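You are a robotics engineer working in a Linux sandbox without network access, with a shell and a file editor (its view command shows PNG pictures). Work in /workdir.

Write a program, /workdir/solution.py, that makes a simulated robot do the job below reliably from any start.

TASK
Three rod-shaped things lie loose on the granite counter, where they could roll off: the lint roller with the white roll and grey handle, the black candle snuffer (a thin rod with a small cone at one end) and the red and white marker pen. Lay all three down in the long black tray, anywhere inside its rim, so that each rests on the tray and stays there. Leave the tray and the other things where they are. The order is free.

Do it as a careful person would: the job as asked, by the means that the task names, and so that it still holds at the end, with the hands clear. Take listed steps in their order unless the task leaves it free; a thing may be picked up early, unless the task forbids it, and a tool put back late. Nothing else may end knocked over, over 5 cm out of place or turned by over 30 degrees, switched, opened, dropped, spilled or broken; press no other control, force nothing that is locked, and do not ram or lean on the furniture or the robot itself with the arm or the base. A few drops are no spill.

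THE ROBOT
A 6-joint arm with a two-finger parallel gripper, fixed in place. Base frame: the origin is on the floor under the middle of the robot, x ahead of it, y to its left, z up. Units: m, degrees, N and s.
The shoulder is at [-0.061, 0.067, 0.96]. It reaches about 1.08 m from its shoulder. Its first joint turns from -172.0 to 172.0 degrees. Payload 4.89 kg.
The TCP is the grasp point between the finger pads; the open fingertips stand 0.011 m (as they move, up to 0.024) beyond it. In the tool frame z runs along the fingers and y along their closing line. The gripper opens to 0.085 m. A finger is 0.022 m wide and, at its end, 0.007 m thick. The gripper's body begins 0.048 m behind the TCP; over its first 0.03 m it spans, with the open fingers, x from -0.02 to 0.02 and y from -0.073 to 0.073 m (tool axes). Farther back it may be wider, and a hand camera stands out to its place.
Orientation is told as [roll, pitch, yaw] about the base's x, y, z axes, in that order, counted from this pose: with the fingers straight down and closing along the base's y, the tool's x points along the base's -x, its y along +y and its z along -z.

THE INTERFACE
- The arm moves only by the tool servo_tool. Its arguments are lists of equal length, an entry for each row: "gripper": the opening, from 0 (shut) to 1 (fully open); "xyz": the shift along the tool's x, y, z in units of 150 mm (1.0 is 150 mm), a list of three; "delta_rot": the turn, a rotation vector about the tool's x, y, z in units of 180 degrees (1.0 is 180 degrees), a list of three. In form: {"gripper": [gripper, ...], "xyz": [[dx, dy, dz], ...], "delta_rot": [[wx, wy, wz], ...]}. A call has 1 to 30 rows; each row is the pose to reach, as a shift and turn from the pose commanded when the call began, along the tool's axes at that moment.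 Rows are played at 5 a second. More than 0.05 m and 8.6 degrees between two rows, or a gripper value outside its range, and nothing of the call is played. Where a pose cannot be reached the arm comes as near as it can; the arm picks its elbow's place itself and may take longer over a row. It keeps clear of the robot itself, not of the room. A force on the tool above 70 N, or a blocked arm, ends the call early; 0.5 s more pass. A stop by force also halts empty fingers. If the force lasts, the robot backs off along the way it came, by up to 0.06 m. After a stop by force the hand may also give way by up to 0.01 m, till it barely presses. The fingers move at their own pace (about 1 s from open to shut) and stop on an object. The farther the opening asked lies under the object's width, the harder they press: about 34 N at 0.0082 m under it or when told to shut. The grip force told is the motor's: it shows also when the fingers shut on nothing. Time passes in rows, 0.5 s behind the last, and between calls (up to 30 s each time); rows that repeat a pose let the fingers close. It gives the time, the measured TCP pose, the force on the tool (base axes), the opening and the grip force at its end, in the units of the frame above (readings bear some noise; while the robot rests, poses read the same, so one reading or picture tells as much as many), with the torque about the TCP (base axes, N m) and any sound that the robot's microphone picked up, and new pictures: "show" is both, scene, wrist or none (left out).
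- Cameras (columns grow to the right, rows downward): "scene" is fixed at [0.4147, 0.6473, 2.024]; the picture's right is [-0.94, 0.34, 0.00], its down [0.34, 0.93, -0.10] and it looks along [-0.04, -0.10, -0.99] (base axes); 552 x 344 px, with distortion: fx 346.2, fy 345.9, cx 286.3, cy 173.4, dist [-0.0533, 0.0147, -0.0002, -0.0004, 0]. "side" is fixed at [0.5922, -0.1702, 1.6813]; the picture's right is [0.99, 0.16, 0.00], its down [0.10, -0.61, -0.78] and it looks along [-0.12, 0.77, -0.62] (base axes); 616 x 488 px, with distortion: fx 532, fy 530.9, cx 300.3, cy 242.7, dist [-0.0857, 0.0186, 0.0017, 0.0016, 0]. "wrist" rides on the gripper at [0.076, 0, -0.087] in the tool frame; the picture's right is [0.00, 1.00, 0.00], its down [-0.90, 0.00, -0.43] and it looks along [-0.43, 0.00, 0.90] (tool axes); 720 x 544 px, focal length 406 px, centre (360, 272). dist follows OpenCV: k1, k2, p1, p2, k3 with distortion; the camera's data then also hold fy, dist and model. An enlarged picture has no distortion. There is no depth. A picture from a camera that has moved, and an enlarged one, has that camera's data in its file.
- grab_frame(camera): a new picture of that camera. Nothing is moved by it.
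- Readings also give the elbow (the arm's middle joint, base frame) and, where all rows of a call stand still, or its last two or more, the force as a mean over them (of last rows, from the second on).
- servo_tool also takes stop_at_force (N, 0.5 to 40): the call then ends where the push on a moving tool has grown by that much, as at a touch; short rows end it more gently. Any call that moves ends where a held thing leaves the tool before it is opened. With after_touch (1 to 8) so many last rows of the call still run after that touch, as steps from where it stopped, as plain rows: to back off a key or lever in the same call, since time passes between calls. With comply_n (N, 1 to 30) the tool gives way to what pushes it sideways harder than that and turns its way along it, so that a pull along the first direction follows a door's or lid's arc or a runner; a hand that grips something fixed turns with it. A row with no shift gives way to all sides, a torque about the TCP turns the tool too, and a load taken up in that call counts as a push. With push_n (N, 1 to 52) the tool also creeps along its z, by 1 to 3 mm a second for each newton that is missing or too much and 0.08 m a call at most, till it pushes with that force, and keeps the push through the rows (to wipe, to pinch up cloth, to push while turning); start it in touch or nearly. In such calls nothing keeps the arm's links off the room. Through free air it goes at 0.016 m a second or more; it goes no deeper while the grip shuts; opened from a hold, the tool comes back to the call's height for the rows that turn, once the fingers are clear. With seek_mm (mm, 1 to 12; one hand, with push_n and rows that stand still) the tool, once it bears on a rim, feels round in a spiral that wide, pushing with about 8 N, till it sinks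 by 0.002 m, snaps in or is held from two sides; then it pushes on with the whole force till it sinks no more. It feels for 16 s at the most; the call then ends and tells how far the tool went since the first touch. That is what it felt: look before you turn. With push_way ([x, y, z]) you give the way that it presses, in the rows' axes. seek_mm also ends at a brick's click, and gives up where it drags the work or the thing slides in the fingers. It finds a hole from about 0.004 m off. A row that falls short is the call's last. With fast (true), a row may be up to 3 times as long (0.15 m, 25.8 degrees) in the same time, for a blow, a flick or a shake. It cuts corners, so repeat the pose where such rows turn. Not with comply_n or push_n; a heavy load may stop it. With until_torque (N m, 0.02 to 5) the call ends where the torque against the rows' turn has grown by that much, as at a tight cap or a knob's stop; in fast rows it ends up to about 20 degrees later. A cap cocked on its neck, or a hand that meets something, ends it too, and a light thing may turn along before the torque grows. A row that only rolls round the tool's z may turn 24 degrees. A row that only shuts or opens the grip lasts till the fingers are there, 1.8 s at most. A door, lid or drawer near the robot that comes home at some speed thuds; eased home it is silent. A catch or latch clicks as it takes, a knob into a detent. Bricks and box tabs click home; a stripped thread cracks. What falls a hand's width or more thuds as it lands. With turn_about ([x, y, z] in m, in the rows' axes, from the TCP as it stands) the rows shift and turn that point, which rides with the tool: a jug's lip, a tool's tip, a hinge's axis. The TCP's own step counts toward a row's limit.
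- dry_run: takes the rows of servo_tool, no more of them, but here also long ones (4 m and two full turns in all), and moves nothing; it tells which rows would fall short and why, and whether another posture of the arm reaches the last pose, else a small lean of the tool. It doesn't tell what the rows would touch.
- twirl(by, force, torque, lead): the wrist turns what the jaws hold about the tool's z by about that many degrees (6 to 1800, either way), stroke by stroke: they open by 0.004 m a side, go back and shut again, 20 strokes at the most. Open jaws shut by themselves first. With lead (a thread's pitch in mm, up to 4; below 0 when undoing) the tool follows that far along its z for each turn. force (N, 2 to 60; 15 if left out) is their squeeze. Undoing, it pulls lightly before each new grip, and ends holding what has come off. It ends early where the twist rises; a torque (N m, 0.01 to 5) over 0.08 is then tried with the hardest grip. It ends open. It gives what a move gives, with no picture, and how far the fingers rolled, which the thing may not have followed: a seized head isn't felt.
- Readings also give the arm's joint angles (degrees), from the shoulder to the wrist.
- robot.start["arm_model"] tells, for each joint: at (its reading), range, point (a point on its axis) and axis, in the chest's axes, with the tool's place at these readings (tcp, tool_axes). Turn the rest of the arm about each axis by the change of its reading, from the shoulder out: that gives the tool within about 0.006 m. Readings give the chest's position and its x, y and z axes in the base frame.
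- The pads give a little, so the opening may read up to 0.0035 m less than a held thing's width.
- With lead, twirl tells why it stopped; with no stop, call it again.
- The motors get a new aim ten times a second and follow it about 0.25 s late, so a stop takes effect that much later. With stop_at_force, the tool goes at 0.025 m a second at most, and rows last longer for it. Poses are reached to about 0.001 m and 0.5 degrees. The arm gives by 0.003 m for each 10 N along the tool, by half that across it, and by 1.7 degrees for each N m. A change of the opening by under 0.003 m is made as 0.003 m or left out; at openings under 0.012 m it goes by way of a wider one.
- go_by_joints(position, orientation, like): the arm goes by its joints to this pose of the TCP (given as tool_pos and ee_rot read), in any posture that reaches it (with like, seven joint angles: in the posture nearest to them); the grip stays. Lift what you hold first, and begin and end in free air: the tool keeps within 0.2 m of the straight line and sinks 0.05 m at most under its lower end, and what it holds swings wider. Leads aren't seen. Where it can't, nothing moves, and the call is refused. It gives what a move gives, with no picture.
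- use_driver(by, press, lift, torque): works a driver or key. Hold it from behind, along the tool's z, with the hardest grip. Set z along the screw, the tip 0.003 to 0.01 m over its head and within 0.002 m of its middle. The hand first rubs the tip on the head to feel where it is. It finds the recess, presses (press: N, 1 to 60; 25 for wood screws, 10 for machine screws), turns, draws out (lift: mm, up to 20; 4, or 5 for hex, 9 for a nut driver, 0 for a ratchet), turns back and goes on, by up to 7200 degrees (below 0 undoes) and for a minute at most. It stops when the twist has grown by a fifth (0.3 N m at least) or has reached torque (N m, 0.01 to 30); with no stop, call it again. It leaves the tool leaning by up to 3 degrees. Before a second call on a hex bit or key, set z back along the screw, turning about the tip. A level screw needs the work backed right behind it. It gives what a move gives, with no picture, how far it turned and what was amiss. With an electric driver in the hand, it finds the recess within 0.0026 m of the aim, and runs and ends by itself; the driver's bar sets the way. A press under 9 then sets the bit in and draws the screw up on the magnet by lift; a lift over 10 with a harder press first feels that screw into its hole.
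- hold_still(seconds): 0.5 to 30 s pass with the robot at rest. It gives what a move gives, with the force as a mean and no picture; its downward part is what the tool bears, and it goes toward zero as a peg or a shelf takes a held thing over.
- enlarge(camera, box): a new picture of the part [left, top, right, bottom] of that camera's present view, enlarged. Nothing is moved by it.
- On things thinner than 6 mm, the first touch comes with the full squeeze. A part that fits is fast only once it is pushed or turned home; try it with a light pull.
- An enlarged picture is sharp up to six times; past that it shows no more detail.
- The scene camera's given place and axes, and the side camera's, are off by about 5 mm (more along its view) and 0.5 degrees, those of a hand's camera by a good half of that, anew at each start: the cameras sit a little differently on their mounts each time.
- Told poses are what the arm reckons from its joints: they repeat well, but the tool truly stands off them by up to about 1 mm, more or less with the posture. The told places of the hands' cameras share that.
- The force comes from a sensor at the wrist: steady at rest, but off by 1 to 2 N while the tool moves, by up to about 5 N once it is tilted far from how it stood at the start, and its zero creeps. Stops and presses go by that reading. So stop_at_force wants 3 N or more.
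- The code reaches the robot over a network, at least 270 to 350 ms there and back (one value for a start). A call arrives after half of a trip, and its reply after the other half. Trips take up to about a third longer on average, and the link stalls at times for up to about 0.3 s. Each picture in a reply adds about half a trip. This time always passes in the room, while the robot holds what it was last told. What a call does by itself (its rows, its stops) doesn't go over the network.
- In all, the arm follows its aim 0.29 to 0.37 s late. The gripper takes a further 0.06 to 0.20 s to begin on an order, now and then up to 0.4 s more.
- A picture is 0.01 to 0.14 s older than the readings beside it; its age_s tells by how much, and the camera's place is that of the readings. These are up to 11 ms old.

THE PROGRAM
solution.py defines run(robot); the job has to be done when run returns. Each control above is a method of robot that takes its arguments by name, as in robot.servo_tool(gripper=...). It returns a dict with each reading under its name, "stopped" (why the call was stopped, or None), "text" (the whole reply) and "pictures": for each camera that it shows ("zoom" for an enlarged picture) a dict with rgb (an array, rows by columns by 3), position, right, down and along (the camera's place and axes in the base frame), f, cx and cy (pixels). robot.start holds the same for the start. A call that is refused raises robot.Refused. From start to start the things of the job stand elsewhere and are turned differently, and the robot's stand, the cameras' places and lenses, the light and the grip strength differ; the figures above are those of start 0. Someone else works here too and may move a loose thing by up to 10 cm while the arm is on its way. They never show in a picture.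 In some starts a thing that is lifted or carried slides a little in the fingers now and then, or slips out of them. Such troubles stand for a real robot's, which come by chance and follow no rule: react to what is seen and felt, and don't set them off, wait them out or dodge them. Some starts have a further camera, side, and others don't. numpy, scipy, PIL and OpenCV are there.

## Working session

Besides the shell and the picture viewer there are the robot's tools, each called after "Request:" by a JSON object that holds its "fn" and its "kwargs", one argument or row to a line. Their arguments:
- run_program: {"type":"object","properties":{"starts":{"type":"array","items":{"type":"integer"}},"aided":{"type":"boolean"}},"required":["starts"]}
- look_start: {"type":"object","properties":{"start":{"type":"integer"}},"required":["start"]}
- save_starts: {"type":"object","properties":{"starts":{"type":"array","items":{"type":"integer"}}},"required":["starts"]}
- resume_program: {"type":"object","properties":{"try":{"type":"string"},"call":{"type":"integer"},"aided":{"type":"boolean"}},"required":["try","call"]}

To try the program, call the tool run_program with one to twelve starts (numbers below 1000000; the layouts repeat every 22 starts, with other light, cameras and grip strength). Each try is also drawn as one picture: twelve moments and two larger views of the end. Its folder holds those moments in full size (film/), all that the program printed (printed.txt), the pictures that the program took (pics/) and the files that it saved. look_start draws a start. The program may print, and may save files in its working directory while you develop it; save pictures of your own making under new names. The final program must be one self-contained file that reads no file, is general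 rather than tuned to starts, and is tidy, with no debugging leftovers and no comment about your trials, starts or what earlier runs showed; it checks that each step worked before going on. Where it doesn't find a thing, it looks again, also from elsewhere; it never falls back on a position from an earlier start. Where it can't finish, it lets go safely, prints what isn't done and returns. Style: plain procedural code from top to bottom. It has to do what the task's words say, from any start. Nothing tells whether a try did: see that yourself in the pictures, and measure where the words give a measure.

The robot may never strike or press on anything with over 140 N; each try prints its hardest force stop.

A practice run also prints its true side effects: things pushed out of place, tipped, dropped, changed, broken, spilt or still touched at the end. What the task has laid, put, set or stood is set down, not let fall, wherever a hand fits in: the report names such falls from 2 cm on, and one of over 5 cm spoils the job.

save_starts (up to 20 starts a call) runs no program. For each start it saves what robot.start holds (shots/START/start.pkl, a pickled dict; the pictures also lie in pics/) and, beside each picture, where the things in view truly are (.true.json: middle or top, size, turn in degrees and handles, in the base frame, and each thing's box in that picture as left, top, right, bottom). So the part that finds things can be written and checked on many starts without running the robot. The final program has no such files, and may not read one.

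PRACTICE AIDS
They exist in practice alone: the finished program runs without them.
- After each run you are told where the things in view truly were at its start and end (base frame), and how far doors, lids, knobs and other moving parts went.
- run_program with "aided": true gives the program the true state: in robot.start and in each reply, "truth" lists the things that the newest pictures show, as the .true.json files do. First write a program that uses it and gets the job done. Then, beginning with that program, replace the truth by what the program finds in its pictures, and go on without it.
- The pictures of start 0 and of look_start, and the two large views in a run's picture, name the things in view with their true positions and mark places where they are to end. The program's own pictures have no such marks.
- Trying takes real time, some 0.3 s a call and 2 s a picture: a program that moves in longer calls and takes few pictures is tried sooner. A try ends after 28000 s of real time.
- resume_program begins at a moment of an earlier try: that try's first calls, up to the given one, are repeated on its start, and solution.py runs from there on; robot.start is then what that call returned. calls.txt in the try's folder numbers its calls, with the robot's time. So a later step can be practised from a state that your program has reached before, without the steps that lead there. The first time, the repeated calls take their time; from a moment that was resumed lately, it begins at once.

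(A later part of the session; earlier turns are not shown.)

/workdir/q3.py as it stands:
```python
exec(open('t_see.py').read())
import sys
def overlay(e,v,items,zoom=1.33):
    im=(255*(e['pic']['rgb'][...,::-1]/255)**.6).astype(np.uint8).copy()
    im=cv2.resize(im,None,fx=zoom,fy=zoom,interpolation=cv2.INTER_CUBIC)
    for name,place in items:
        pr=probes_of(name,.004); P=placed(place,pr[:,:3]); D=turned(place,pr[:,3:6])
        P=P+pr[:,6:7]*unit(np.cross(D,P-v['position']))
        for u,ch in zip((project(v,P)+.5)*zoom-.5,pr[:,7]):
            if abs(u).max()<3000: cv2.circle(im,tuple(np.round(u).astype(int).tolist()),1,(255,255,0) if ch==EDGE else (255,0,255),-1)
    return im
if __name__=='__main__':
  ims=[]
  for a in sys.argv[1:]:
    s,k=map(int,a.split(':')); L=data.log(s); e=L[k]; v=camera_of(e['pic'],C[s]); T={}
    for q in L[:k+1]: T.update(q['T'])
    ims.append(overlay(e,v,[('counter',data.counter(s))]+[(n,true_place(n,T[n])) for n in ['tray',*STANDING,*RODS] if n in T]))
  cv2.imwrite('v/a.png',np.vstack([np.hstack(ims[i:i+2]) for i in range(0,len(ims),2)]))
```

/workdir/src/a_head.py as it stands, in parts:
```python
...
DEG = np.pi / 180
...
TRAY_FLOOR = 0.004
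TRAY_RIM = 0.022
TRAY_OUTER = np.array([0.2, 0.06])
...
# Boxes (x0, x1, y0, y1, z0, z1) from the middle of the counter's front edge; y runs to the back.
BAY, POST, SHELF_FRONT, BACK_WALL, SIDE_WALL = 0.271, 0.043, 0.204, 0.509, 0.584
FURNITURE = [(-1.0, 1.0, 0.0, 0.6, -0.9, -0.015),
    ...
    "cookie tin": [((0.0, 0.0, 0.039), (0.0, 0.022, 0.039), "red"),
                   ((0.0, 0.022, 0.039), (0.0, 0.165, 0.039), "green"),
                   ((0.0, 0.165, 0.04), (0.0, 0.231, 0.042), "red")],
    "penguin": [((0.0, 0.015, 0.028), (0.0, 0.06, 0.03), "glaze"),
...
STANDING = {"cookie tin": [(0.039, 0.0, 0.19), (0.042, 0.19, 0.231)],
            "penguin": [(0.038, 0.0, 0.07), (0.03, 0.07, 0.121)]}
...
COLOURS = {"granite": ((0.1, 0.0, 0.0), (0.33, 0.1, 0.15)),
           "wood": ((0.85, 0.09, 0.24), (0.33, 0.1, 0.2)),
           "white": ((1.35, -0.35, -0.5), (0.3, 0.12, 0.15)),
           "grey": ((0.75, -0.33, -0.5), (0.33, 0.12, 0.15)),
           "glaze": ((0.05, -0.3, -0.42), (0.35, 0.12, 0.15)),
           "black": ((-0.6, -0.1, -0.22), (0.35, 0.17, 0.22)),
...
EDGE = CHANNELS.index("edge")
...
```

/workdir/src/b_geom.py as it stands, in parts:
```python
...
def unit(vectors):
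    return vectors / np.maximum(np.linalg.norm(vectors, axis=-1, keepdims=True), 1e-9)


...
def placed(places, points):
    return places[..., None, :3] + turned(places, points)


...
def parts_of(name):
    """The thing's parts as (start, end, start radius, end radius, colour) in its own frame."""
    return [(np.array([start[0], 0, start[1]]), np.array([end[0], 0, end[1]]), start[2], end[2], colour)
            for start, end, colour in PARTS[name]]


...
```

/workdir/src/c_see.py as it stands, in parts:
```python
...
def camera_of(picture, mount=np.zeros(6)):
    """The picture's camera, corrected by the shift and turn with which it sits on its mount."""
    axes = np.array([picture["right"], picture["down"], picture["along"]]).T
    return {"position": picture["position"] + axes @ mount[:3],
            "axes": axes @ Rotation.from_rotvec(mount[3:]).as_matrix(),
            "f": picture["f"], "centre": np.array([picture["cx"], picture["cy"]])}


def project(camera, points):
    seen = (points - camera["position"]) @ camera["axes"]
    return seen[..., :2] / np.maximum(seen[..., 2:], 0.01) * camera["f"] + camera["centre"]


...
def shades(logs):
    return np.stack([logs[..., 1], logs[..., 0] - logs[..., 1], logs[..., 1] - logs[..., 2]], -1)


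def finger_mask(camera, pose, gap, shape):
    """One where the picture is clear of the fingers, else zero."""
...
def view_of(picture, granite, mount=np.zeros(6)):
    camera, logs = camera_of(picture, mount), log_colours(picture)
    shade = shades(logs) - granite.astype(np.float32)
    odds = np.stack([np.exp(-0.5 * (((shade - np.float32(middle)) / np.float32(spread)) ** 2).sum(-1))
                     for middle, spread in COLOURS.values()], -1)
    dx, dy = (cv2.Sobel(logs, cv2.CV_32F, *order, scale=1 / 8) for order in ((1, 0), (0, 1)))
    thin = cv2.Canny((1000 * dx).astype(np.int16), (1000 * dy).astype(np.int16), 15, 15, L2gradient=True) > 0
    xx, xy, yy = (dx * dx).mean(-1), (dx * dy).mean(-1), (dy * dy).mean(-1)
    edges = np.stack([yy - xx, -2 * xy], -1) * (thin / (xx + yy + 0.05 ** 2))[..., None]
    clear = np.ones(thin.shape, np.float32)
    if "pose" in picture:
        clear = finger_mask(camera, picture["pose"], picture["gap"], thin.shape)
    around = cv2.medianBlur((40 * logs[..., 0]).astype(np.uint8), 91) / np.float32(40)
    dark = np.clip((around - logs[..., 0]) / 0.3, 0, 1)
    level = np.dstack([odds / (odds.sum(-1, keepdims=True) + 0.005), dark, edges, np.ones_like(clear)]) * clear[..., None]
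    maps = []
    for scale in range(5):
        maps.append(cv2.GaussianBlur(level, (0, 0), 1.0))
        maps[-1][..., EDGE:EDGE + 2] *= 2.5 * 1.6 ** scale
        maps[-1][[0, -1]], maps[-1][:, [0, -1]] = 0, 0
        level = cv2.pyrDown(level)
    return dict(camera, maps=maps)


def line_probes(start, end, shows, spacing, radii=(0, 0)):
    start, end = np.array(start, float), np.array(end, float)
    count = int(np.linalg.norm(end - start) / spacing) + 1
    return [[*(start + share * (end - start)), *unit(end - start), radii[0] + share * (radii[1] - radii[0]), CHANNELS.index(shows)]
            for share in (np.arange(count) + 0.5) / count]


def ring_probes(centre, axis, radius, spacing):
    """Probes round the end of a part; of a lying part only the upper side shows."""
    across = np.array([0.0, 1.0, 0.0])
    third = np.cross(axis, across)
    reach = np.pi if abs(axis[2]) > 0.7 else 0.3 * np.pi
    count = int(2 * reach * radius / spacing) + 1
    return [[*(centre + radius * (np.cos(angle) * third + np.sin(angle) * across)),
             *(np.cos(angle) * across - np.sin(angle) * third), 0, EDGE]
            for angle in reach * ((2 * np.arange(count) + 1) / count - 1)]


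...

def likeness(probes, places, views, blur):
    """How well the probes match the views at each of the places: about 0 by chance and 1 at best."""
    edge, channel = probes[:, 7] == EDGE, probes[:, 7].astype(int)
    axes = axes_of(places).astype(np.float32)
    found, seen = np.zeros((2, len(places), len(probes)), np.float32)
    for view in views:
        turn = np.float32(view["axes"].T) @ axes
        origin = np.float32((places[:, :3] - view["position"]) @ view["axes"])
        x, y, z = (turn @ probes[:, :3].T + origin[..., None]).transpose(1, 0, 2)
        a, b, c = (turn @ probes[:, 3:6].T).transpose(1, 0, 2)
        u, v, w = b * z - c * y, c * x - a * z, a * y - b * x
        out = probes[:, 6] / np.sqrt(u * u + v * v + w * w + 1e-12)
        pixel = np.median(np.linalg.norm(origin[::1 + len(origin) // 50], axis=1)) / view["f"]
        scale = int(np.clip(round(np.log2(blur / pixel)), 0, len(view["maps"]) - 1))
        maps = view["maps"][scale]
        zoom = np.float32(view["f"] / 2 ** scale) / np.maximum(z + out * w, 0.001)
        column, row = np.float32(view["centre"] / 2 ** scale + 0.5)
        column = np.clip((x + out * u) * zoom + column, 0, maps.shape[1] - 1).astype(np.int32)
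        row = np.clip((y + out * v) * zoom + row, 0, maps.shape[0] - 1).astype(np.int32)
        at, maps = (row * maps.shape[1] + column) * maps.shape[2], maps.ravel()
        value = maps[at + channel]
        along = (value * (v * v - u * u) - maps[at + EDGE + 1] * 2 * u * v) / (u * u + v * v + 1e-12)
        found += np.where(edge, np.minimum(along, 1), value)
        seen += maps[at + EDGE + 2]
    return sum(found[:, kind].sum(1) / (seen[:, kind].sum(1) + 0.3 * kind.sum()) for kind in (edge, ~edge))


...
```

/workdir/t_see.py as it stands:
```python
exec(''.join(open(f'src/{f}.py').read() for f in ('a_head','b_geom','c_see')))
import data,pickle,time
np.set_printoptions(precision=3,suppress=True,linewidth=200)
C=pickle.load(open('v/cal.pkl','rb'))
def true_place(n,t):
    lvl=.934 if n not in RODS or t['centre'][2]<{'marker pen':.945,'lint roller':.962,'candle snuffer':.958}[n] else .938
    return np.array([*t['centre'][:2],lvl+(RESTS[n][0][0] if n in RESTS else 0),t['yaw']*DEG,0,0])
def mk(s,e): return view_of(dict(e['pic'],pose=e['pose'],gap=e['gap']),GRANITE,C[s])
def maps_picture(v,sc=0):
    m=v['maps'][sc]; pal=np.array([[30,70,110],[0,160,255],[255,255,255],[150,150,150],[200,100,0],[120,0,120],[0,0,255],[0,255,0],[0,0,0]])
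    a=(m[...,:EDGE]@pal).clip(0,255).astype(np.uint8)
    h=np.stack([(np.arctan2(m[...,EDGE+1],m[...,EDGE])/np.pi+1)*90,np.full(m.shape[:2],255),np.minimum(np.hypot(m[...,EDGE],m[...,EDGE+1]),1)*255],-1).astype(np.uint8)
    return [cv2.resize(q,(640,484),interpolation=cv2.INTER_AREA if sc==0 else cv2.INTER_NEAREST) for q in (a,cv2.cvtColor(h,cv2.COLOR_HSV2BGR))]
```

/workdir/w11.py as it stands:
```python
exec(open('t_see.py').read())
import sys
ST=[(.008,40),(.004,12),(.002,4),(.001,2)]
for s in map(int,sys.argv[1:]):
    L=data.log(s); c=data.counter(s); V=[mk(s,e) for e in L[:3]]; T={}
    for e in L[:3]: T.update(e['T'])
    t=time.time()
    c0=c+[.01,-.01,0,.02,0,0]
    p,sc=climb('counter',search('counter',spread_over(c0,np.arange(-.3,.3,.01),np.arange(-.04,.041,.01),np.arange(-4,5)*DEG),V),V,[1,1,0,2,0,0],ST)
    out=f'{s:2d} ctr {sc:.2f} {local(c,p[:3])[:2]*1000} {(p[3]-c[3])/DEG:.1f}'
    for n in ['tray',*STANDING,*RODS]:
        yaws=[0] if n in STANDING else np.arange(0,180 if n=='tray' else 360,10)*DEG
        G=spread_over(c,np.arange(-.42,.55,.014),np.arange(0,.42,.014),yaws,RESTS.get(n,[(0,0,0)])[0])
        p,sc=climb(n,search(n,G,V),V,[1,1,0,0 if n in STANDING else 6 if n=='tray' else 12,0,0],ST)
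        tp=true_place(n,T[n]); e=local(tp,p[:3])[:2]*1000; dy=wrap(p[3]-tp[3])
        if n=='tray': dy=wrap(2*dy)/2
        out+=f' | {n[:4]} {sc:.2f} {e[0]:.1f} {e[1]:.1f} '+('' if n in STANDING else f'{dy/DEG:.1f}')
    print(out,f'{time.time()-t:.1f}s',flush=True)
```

View /workdir/v/a.png

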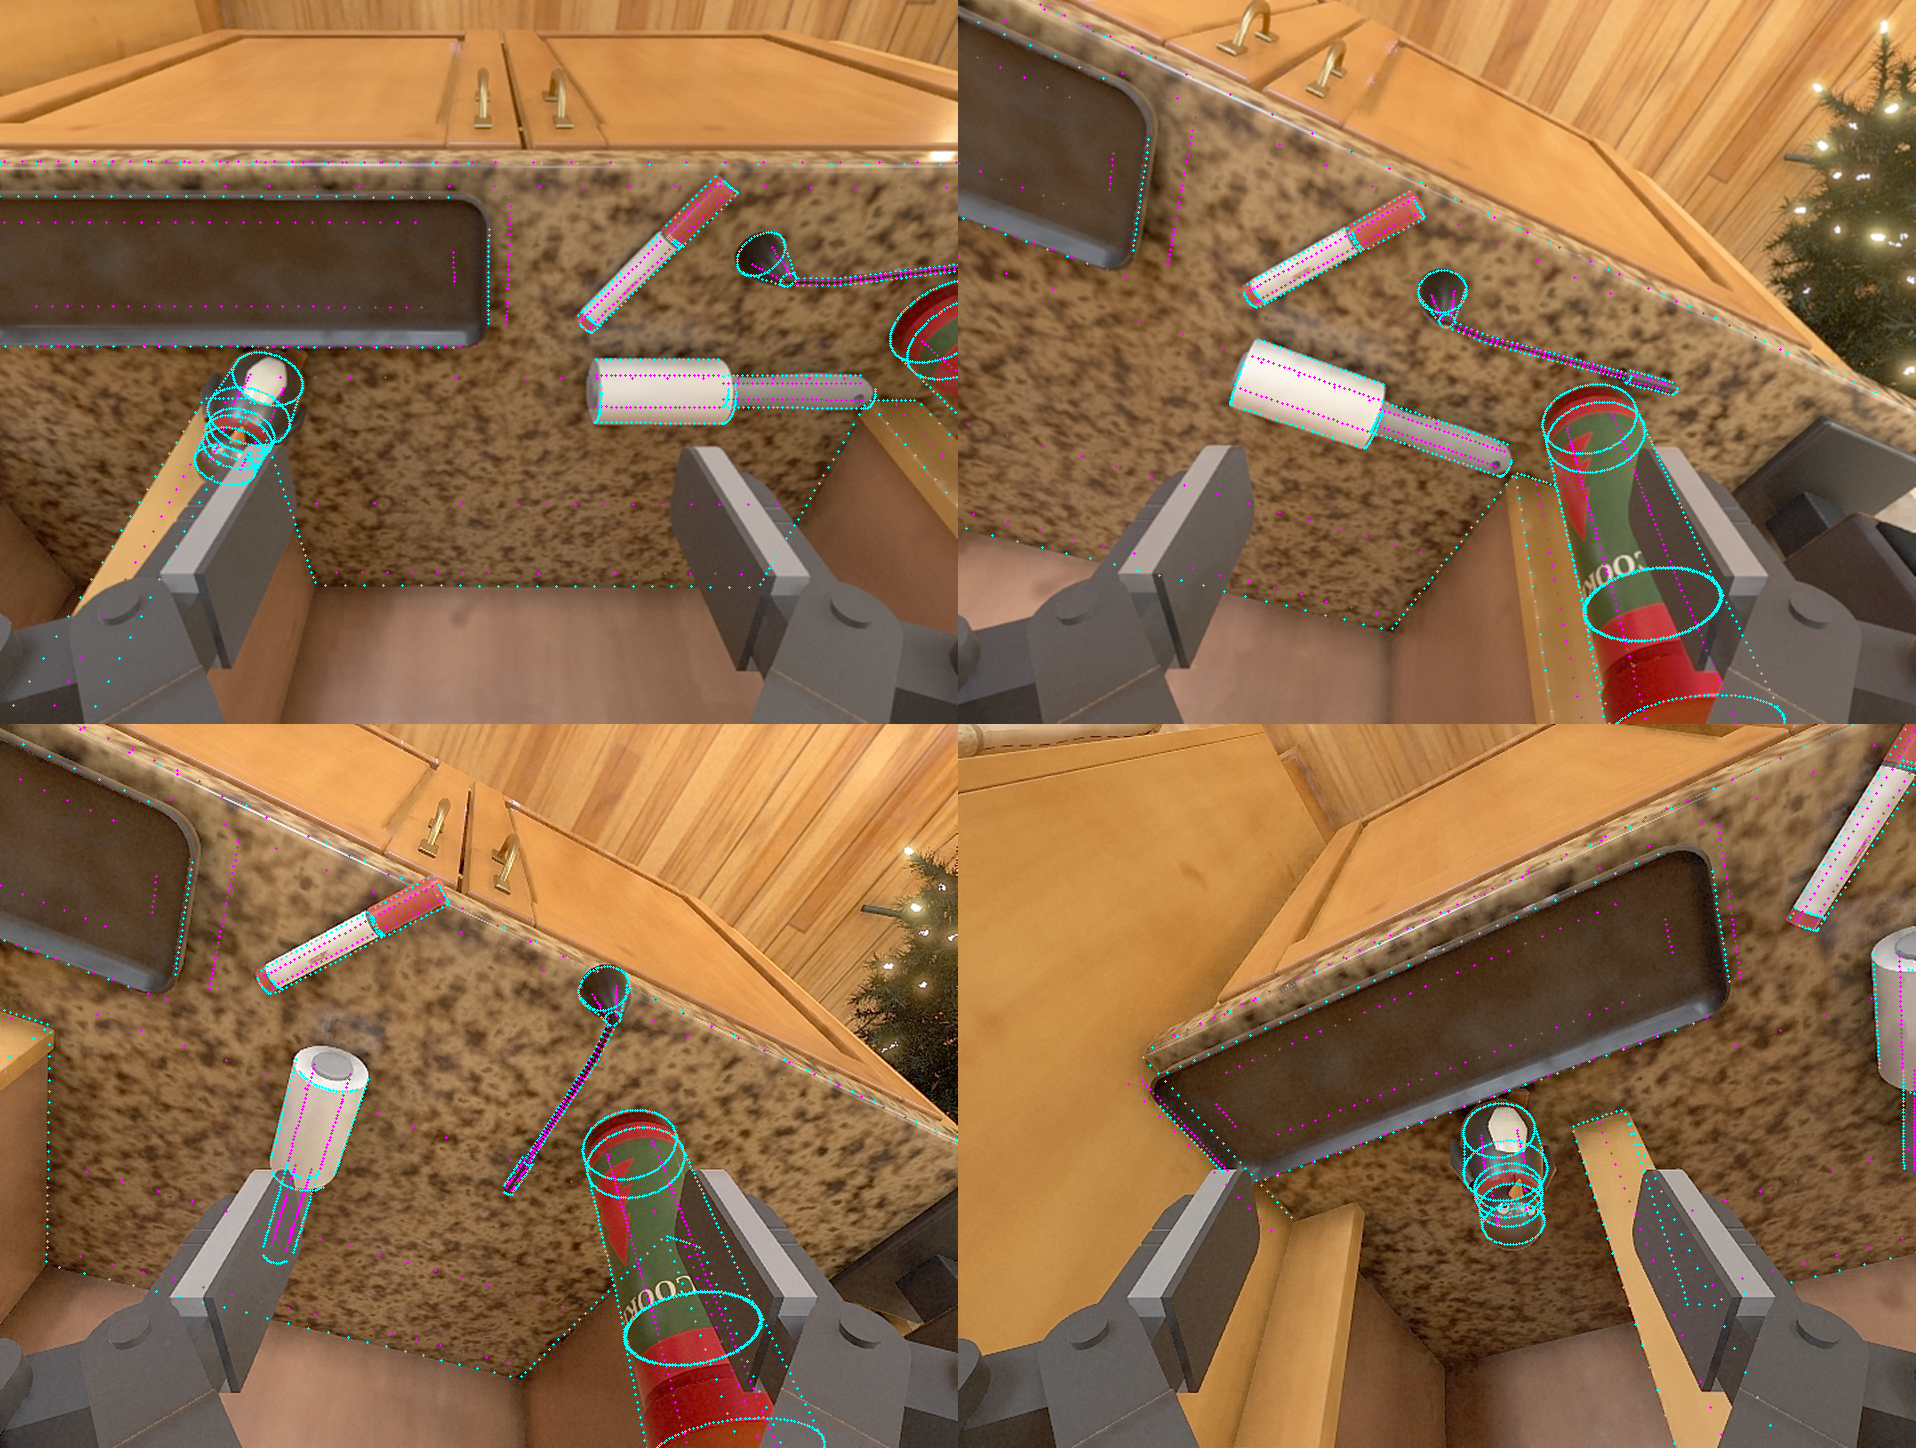

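```bash
cd /workdir && export OMP_NUM_THREADS=1 OPENBLAS_NUM_THREADS=1 && python - <<'E'
import re
s=open('src/c_see.py').read()
a=s.index('def ring_probes'); b=s.index('def likeness')
s=s[:a]+'''def ring_probes(centre, axis, radius, reach, spacing):
    """Probes round the end of a part, this far to either side of its top or, if it stands, its front."""
    across = np.array([0.0, 1.0, 0.0])
    third = np.cross(axis, across)
    count = int(2 * reach * radius / spacing) + 1
    return [[*(centre + radius * (np.cos(angle) * third + np.sin(angle) * across)),
             *(np.cos(angle) * across - np.sin(angle) * third), 0, EDGE]
            for angle in reach * ((2 * np.arange(count) + 1) / count - 1)]


def probes_of(name, spacing):
    probes = []
    if name == "counter":
        for shows, y, z in (("edge", 0, 0), ("edge", 0, -SLAB), ("wood", -0.015, -SLAB), ("wood", -0.05, -SLAB),
                            ("granite", 0.015, 0), ("granite", 0.07, 0), ("granite", 0.15, 0)):
            probes += line_probes((-0.45, y, z), (SIDE_WALL, y, z), shows, 5 * spacing)
        for shows, x, z in (("edge", SIDE_WALL, 0), ("wood", SIDE_WALL + 0.02, 0), ("granite", SIDE_WALL - 0.02, 0)):
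            probes += line_probes((x, 0, z), (x, SHELF_FRONT, z), shows, spacing)
        probes += line_probes((-BAY, BACK_WALL, 0), (BAY, BACK_WALL, 0), "edge", 4 * spacing)
        for side in (-1, 1):
            inner, outer = side * BAY, side * (BAY + POST)
            probes += line_probes((inner, SHELF_FRONT, 0), (inner, BACK_WALL, 0), "edge", 3 * spacing)
            probes += line_probes((inner, SHELF_FRONT, 0), (outer, SHELF_FRONT, 0), "edge", spacing)
            for x, shows in ((inner, "edge"), ((inner + outer) / 2, "wood"), (outer, "edge")):
                probes += line_probes((x, SHELF_FRONT, 0), (x, SHELF_FRONT, 0.25), shows, 3 * spacing)
    elif name == "tray":
        length, width = TRAY_OUTER - 0.001
        for side in (-1, 1):
            for shows, out, z in (("edge", 0, TRAY_RIM), ("black", -0.025, TRAY_FLOOR), ("granite", 0.015, 0)):
                x, y = length + out, width + out
                probes += line_probes((0.02 - x, side * y, z), (x - 0.02, side * y, z), shows, 3 * spacing)
                probes += line_probes((side * x, 0.02 - y, z), (side * x, y - 0.02, z), shows, spacing)
    else:
        for start, end, first, last, colour in parts_of(name):
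            for shows, share in (("edge", -1), ("edge", 1), (colour, -0.5), (colour, 0.5)):
                probes += line_probes(start, end, shows, spacing, (share * first, share * last))
            reach = np.pi if last > 2 * first else 0.3 * np.pi
            for centre, radius in ((start, first), (end, last)):
                probes += ring_probes(centre, unit(end - start), radius, reach, spacing / 2) if radius > 0.004 else []
    return np.array(probes, np.float32)


'''+s[b:]
s=s.replace('''    shade = shades(logs) - granite.astype(np.float32)
''','''    shade = shades(logs) - granite.astype(np.float32)
    shade[..., 1] = np.minimum(shade[..., 1], COLOURS["red"][0][1])
''')
open('src/c_see.py','w').write(s)
s=open('src/a_head.py').read()
s=s.replace("BAY, POST, SHELF_FRONT, BACK_WALL, SIDE_WALL = 0.271, 0.043, 0.204, 0.509, 0.584","SLAB, BAY, POST, SHELF_FRONT, BACK_WALL, SIDE_WALL = 0.028, 0.271, 0.043, 0.204, 0.509, 0.584")
s=s.replace("((0.0, 0.022, 0.039), (0.0, 0.165, 0.039), \"green\"),\n                   ((0.0, 0.165, 0.04)","((0.0, 0.022, 0.039), (0.0, 0.183, 0.039), \"green\"),\n                   ((0.0, 0.183, 0.04)")
open('src/a_head.py','w').write(s)
s=open('t_see.py').read()
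s=s.replace("t['yaw']*DEG,0,0])","(45 if n in STANDING else t['yaw'])*DEG,0,0])")
open('t_see.py','w').write(s)
s=open('w11.py').read()
s=s.replace("yaws=[0] if","yaws=[np.pi/2] if").replace("[1,1,0,2,0,0]","[1,1,0,2.5,0,0]")
open('w11.py','w').write(s)
E
(python w11.py 0 1 2 3 4 5 6 7 8 9 10 > /tmp/a.txt & python w11.py 11 12 13 14 15 16 17 18 19 20 21 > /tmp/b.txt; wait; cat /tmp/a.txt /tmp/b.txt); python q3.py 0:0 0:1 11:1 11:2
```

```text
 0 ctr 0.95 [-0.618 -0.239] -0.1 | tray 1.06 1.7 1.2 0.2 | cook 0.67 -16.2 -12.7  | peng 0.61 1.0 -1.8  | mark 1.31 -1.5 1.3 -0.2 | lint 1.04 0.6 -0.8 -0.2 | cand 1.07 1.5 -0.7 -0.0 2.5s
 1 ctr 0.89 [ 1.607 -0.377] -0.1 | tray 1.06 0.5 -0.2 -0.1 | cook 0.68 -19.3 -15.5  | peng 0.64 0.9 -2.5  | mark 1.33 -1.1 0.0 0.3 | lint 0.96 0.0 0.9 -0.6 | cand 1.13 1.0 -1.0 0.1 2.1s
 2 ctr 0.91 [0.509 0.112] 0.1 | tray 1.05 0.9 1.0 -0.1 | cook 0.71 -15.4 -12.6  | peng 0.67 1.5 -1.3  | mark 1.28 -0.2 1.6 0.5 | lint 1.04 -0.2 -0.6 0.2 | cand 1.15 0.3 -1.4 0.2 2.4s
 3 ctr 0.91 [-0.163 -0.345] 0.1 | tray 1.09 0.2 -0.4 0.7 | cook 0.57 -10.7 -13.1  | peng 0.62 1.6 0.8  | mark 1.04 -0.7 -0.4 0.6 | lint 0.69 0.4 -2.1 -0.5 | cand 1.14 1.8 0.4 -0.3 2.2s
 4 ctr 0.90 [ 2.191 -0.085] 0.0 | tray 1.04 1.5 1.5 -0.1 | cook 0.66 8.9 9.4  | peng 0.61 1.5 -1.3  | mark 1.27 -1.5 1.6 -0.0 | lint 1.03 0.5 -1.5 0.1 | cand 1.07 0.0 -0.8 0.5 2.3s
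 5 ctr 0.98 [0.322 0.117] 0.1 | tray 0.99 -0.7 0.9 0.1 | cook 0.71 8.2 11.3  | peng 0.66 1.5 -2.0  | mark 1.27 -1.0 1.7 -0.2 | lint 0.80 -1.1 0.4 0.9 | cand 1.16 1.4 -0.9 0.1 2.4s
 6 ctr 0.95 [ 0.983 -0.73 ] -0.0 | tray 1.04 2.4 0.5 -0.1 | cook 0.66 7.4 11.8  | peng 0.63 -0.4 -1.1  | mark 1.24 -1.8 1.4 0.1 | lint 0.88 -0.6 0.1 -0.5 | cand 1.18 0.5 0.9 -0.1 2.4s
 7 ctr 0.91 [-1.704 -0.59 ] -0.1 | tray 1.01 1.3 1.5 0.2 | cook 0.74 -11.8 -11.8  | peng 0.64 -0.1 -1.1  | mark 1.38 -0.1 2.0 -0.5 | lint 1.00 1.4 0.9 -0.6 | cand 1.16 0.6 -1.3 0.2 2.6s
 8 ctr 0.88 [1.621 0.192] -0.1 | tray 1.05 3.3 1.6 0.2 | cook 0.69 -16.9 -14.9  | peng 0.63 1.0 -2.5  | mark 1.34 0.8 0.5 0.1 | lint 1.03 -0.1 1.2 -0.3 | cand 1.15 2.8 -0.7 0.4 2.4s
 9 ctr 0.94 [-0.157  0.301] -0.0 | tray 1.03 -1.4 1.2 0.1 | cook 0.65 -14.3 -10.7  | peng 0.64 0.5 -2.0  | mark 1.21 -1.8 1.2 0.7 | lint 0.90 4.1 0.4 -0.4 | cand 1.16 1.0 -0.9 -0.2 2.5s
10 ctr 0.93 [ 1.067 -0.876] -0.1 | tray 1.06 -0.1 0.6 -0.0 | cook 0.69 7.8 9.6  | peng 0.61 -4.8 -0.6  | mark 1.27 -0.4 0.3 0.8 | lint 1.04 0.6 1.2 -0.9 | cand 1.08 1.3 -1.6 -0.0 2.3s
11 ctr 0.89 [ 0.231 -0.089] -0.0 | tray 1.06 1.7 0.8 -0.0 | cook 0.73 7.4 11.1  | peng 0.61 -1.7 0.2  | mark 1.36 -1.1 2.1 -0.1 | lint 0.70 -1.0 0.6 0.3 | cand 1.20 1.7 0.7 0.3 2.5s
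12 ctr 0.91 [0.061 0.589] -0.0 | tray 1.05 1.7 1.5 -0.1 | cook 0.63 8.3 13.2  | peng 0.60 1.1 -1.4  | mark 1.18 -0.7 2.0 0.4 | lint 1.03 0.3 -0.5 -0.4 | cand 1.18 -0.1 -0.3 -0.0 2.2s
13 ctr 0.87 [ 1.286 -0.842] -0.1 | tray 1.01 0.3 0.1 -0.1 | cook 0.68 -19.4 -14.8  | peng 0.63 -0.5 -2.0  | mark 1.11 -1.9 1.0 0.2 | lint 1.01 1.5 -2.7 -0.9 | cand 1.11 3.1 -1.2 0.2 2.3s
14 ctr 0.93 [-1.268 -0.096] -0.0 | tray 1.02 1.4 2.4 0.1 | cook 0.70 8.7 9.9  | peng 0.66 1.1 -2.8  | mark 1.20 -1.2 1.4 0.3 | lint 1.07 0.3 -1.4 -0.7 | cand 1.21 0.2 -1.2 0.1 2.1s
15 ctr 0.92 [-0.873 -0.334] -0.0 | tray 1.03 1.9 1.6 0.0 | cook 0.65 9.2 9.8  | peng 0.61 0.8 -2.1  | mark 1.14 -0.8 1.1 -0.0 | lint 1.00 0.8 -1.9 0.4 | cand 1.08 1.0 -1.3 0.6 2.3s
16 ctr 0.97 [ 0.135 -0.291] -0.0 | tray 1.02 1.0 0.9 -0.2 | cook 0.67 8.5 10.1  | peng 0.67 0.8 -0.9  | mark 1.26 -1.8 1.9 0.2 | lint 1.05 -0.4 -1.1 -0.3 | cand 1.19 0.4 -1.6 0.5 2.3s
17 ctr 0.91 [-0.835 -0.739] 0.1 | tray 1.00 1.3 0.6 0.0 | cook 0.67 7.5 13.3  | peng 0.68 0.8 -1.3  | mark 1.33 -0.0 2.1 0.3 | lint 1.10 3.2 1.3 0.7 | cand 1.11 -0.2 -1.2 0.1 2.4s
18 ctr 0.87 [ 0.807 -1.129] 0.0 | tray 1.02 0.6 0.5 -0.1 | cook 0.69 8.0 11.2  | peng 0.66 0.0 -1.9  | mark 1.09 -2.2 2.2 0.3 | lint 0.84 2.4 -0.5 -1.0 | cand 1.10 0.3 -2.5 0.4 2.5s
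19 ctr 0.91 [-0.371 -0.838] -0.1 | tray 1.01 1.7 -0.3 0.1 | cook 0.67 7.6 10.6  | peng 0.61 0.8 -0.9  | mark 1.13 -2.5 2.6 -0.1 | lint 1.04 0.3 -3.2 -0.5 | cand 1.06 0.2 -2.2 0.7 2.6s
20 ctr 0.92 [ 1.226 -0.067] -0.0 | tray 1.05 2.0 1.2 0.1 | cook 0.67 -19.6 -15.3  | peng 0.63 1.5 -1.5  | mark 1.33 -0.5 1.5 0.0 | lint 1.05 0.2 -0.4 -0.0 | cand 1.12 0.1 -0.7 -0.1 2.5s
21 ctr 0.92 [-0.87   0.152] -0.1 | tray 1.06 2.2 1.0 -0.1 | cook 0.68 -15.5 -11.7  | peng 0.62 2.2 -1.7  | mark 1.41 -0.3 0.7 -0.3 | lint 1.07 0.6 -1.2 -0.2 | cand 1.15 1.2 -0.8 0.0 2.5s
```

```bash
cd /workdir && export OMP_NUM_THREADS=1 OPENBLAS_NUM_THREADS=1 && cat > q4.py <<'E'
exec(open('q3.py').read().split("if __name__")[0])
# unwrap tin: best views
best=[]
for s in range(0,22,2):
    L=data.log(s); T={}
    for e in L: T.update(e['T'])
    p=true_place('cookie tin',T['cookie tin'])
    for k,e in enumerate(L):
        v=camera_of(e['pic'],C[s]); m=finger_mask(v,e['pose'],e['gap'],(544,720))
        pr=probes_of('cookie tin',.01); P=placed(p,pr[:,:3]); uv=project(v,P).astype(int)
        ok=(uv[:,0]>0)&(uv[:,0]<720)&(uv[:,1]>0)&(uv[:,1]<544); f=m[uv[ok,1],uv[ok,0]].sum()/len(uv)
        best.append((f,s,k))
best.sort(reverse=True); print(best[:12]); print(T['cookie tin'])
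ims=[]
for f,s,k in best[:12:3]:
    L=data.log(s); T={}
    for e in L: T.update(e['T'])
    ims.append(overlay(L[k],camera_of(L[k]['pic'],C[s]),[('cookie tin',true_place('cookie tin',T['cookie tin']))]))
cv2.imwrite('v/a.png',np.vstack([np.hstack(ims[i:i+2]) for i in range(0,len(ims),2)]))
E
python q4.py
```

```text
[(np.float32(0.7604167), 4, 10), (np.float32(0.75), 4, 33), (np.float32(0.75), 4, 1), (np.float32(0.7395833), 4, 25), (np.float32(0.7291667), 4, 17), (np.float32(0.6927083), 14, 1), (np.float32(0.6770833), 14, 26), (np.float32(0.6614583), 14, 10), (np.float32(0.640625), 0, 10), (np.float32(0.6302083), 2, 18), (np.float32(0.6197917), 2, 1), (np.float32(0.609375), 20, 10)]
{'name': 'tall cookie tin', 'centre': [0.362, 0.84, 1.048], 'size': [0.076, 0.076, 0.228], 'yaw': -45.0, 'tilt': 0, 'foot_top_z': [0.934, 1.162]}
```

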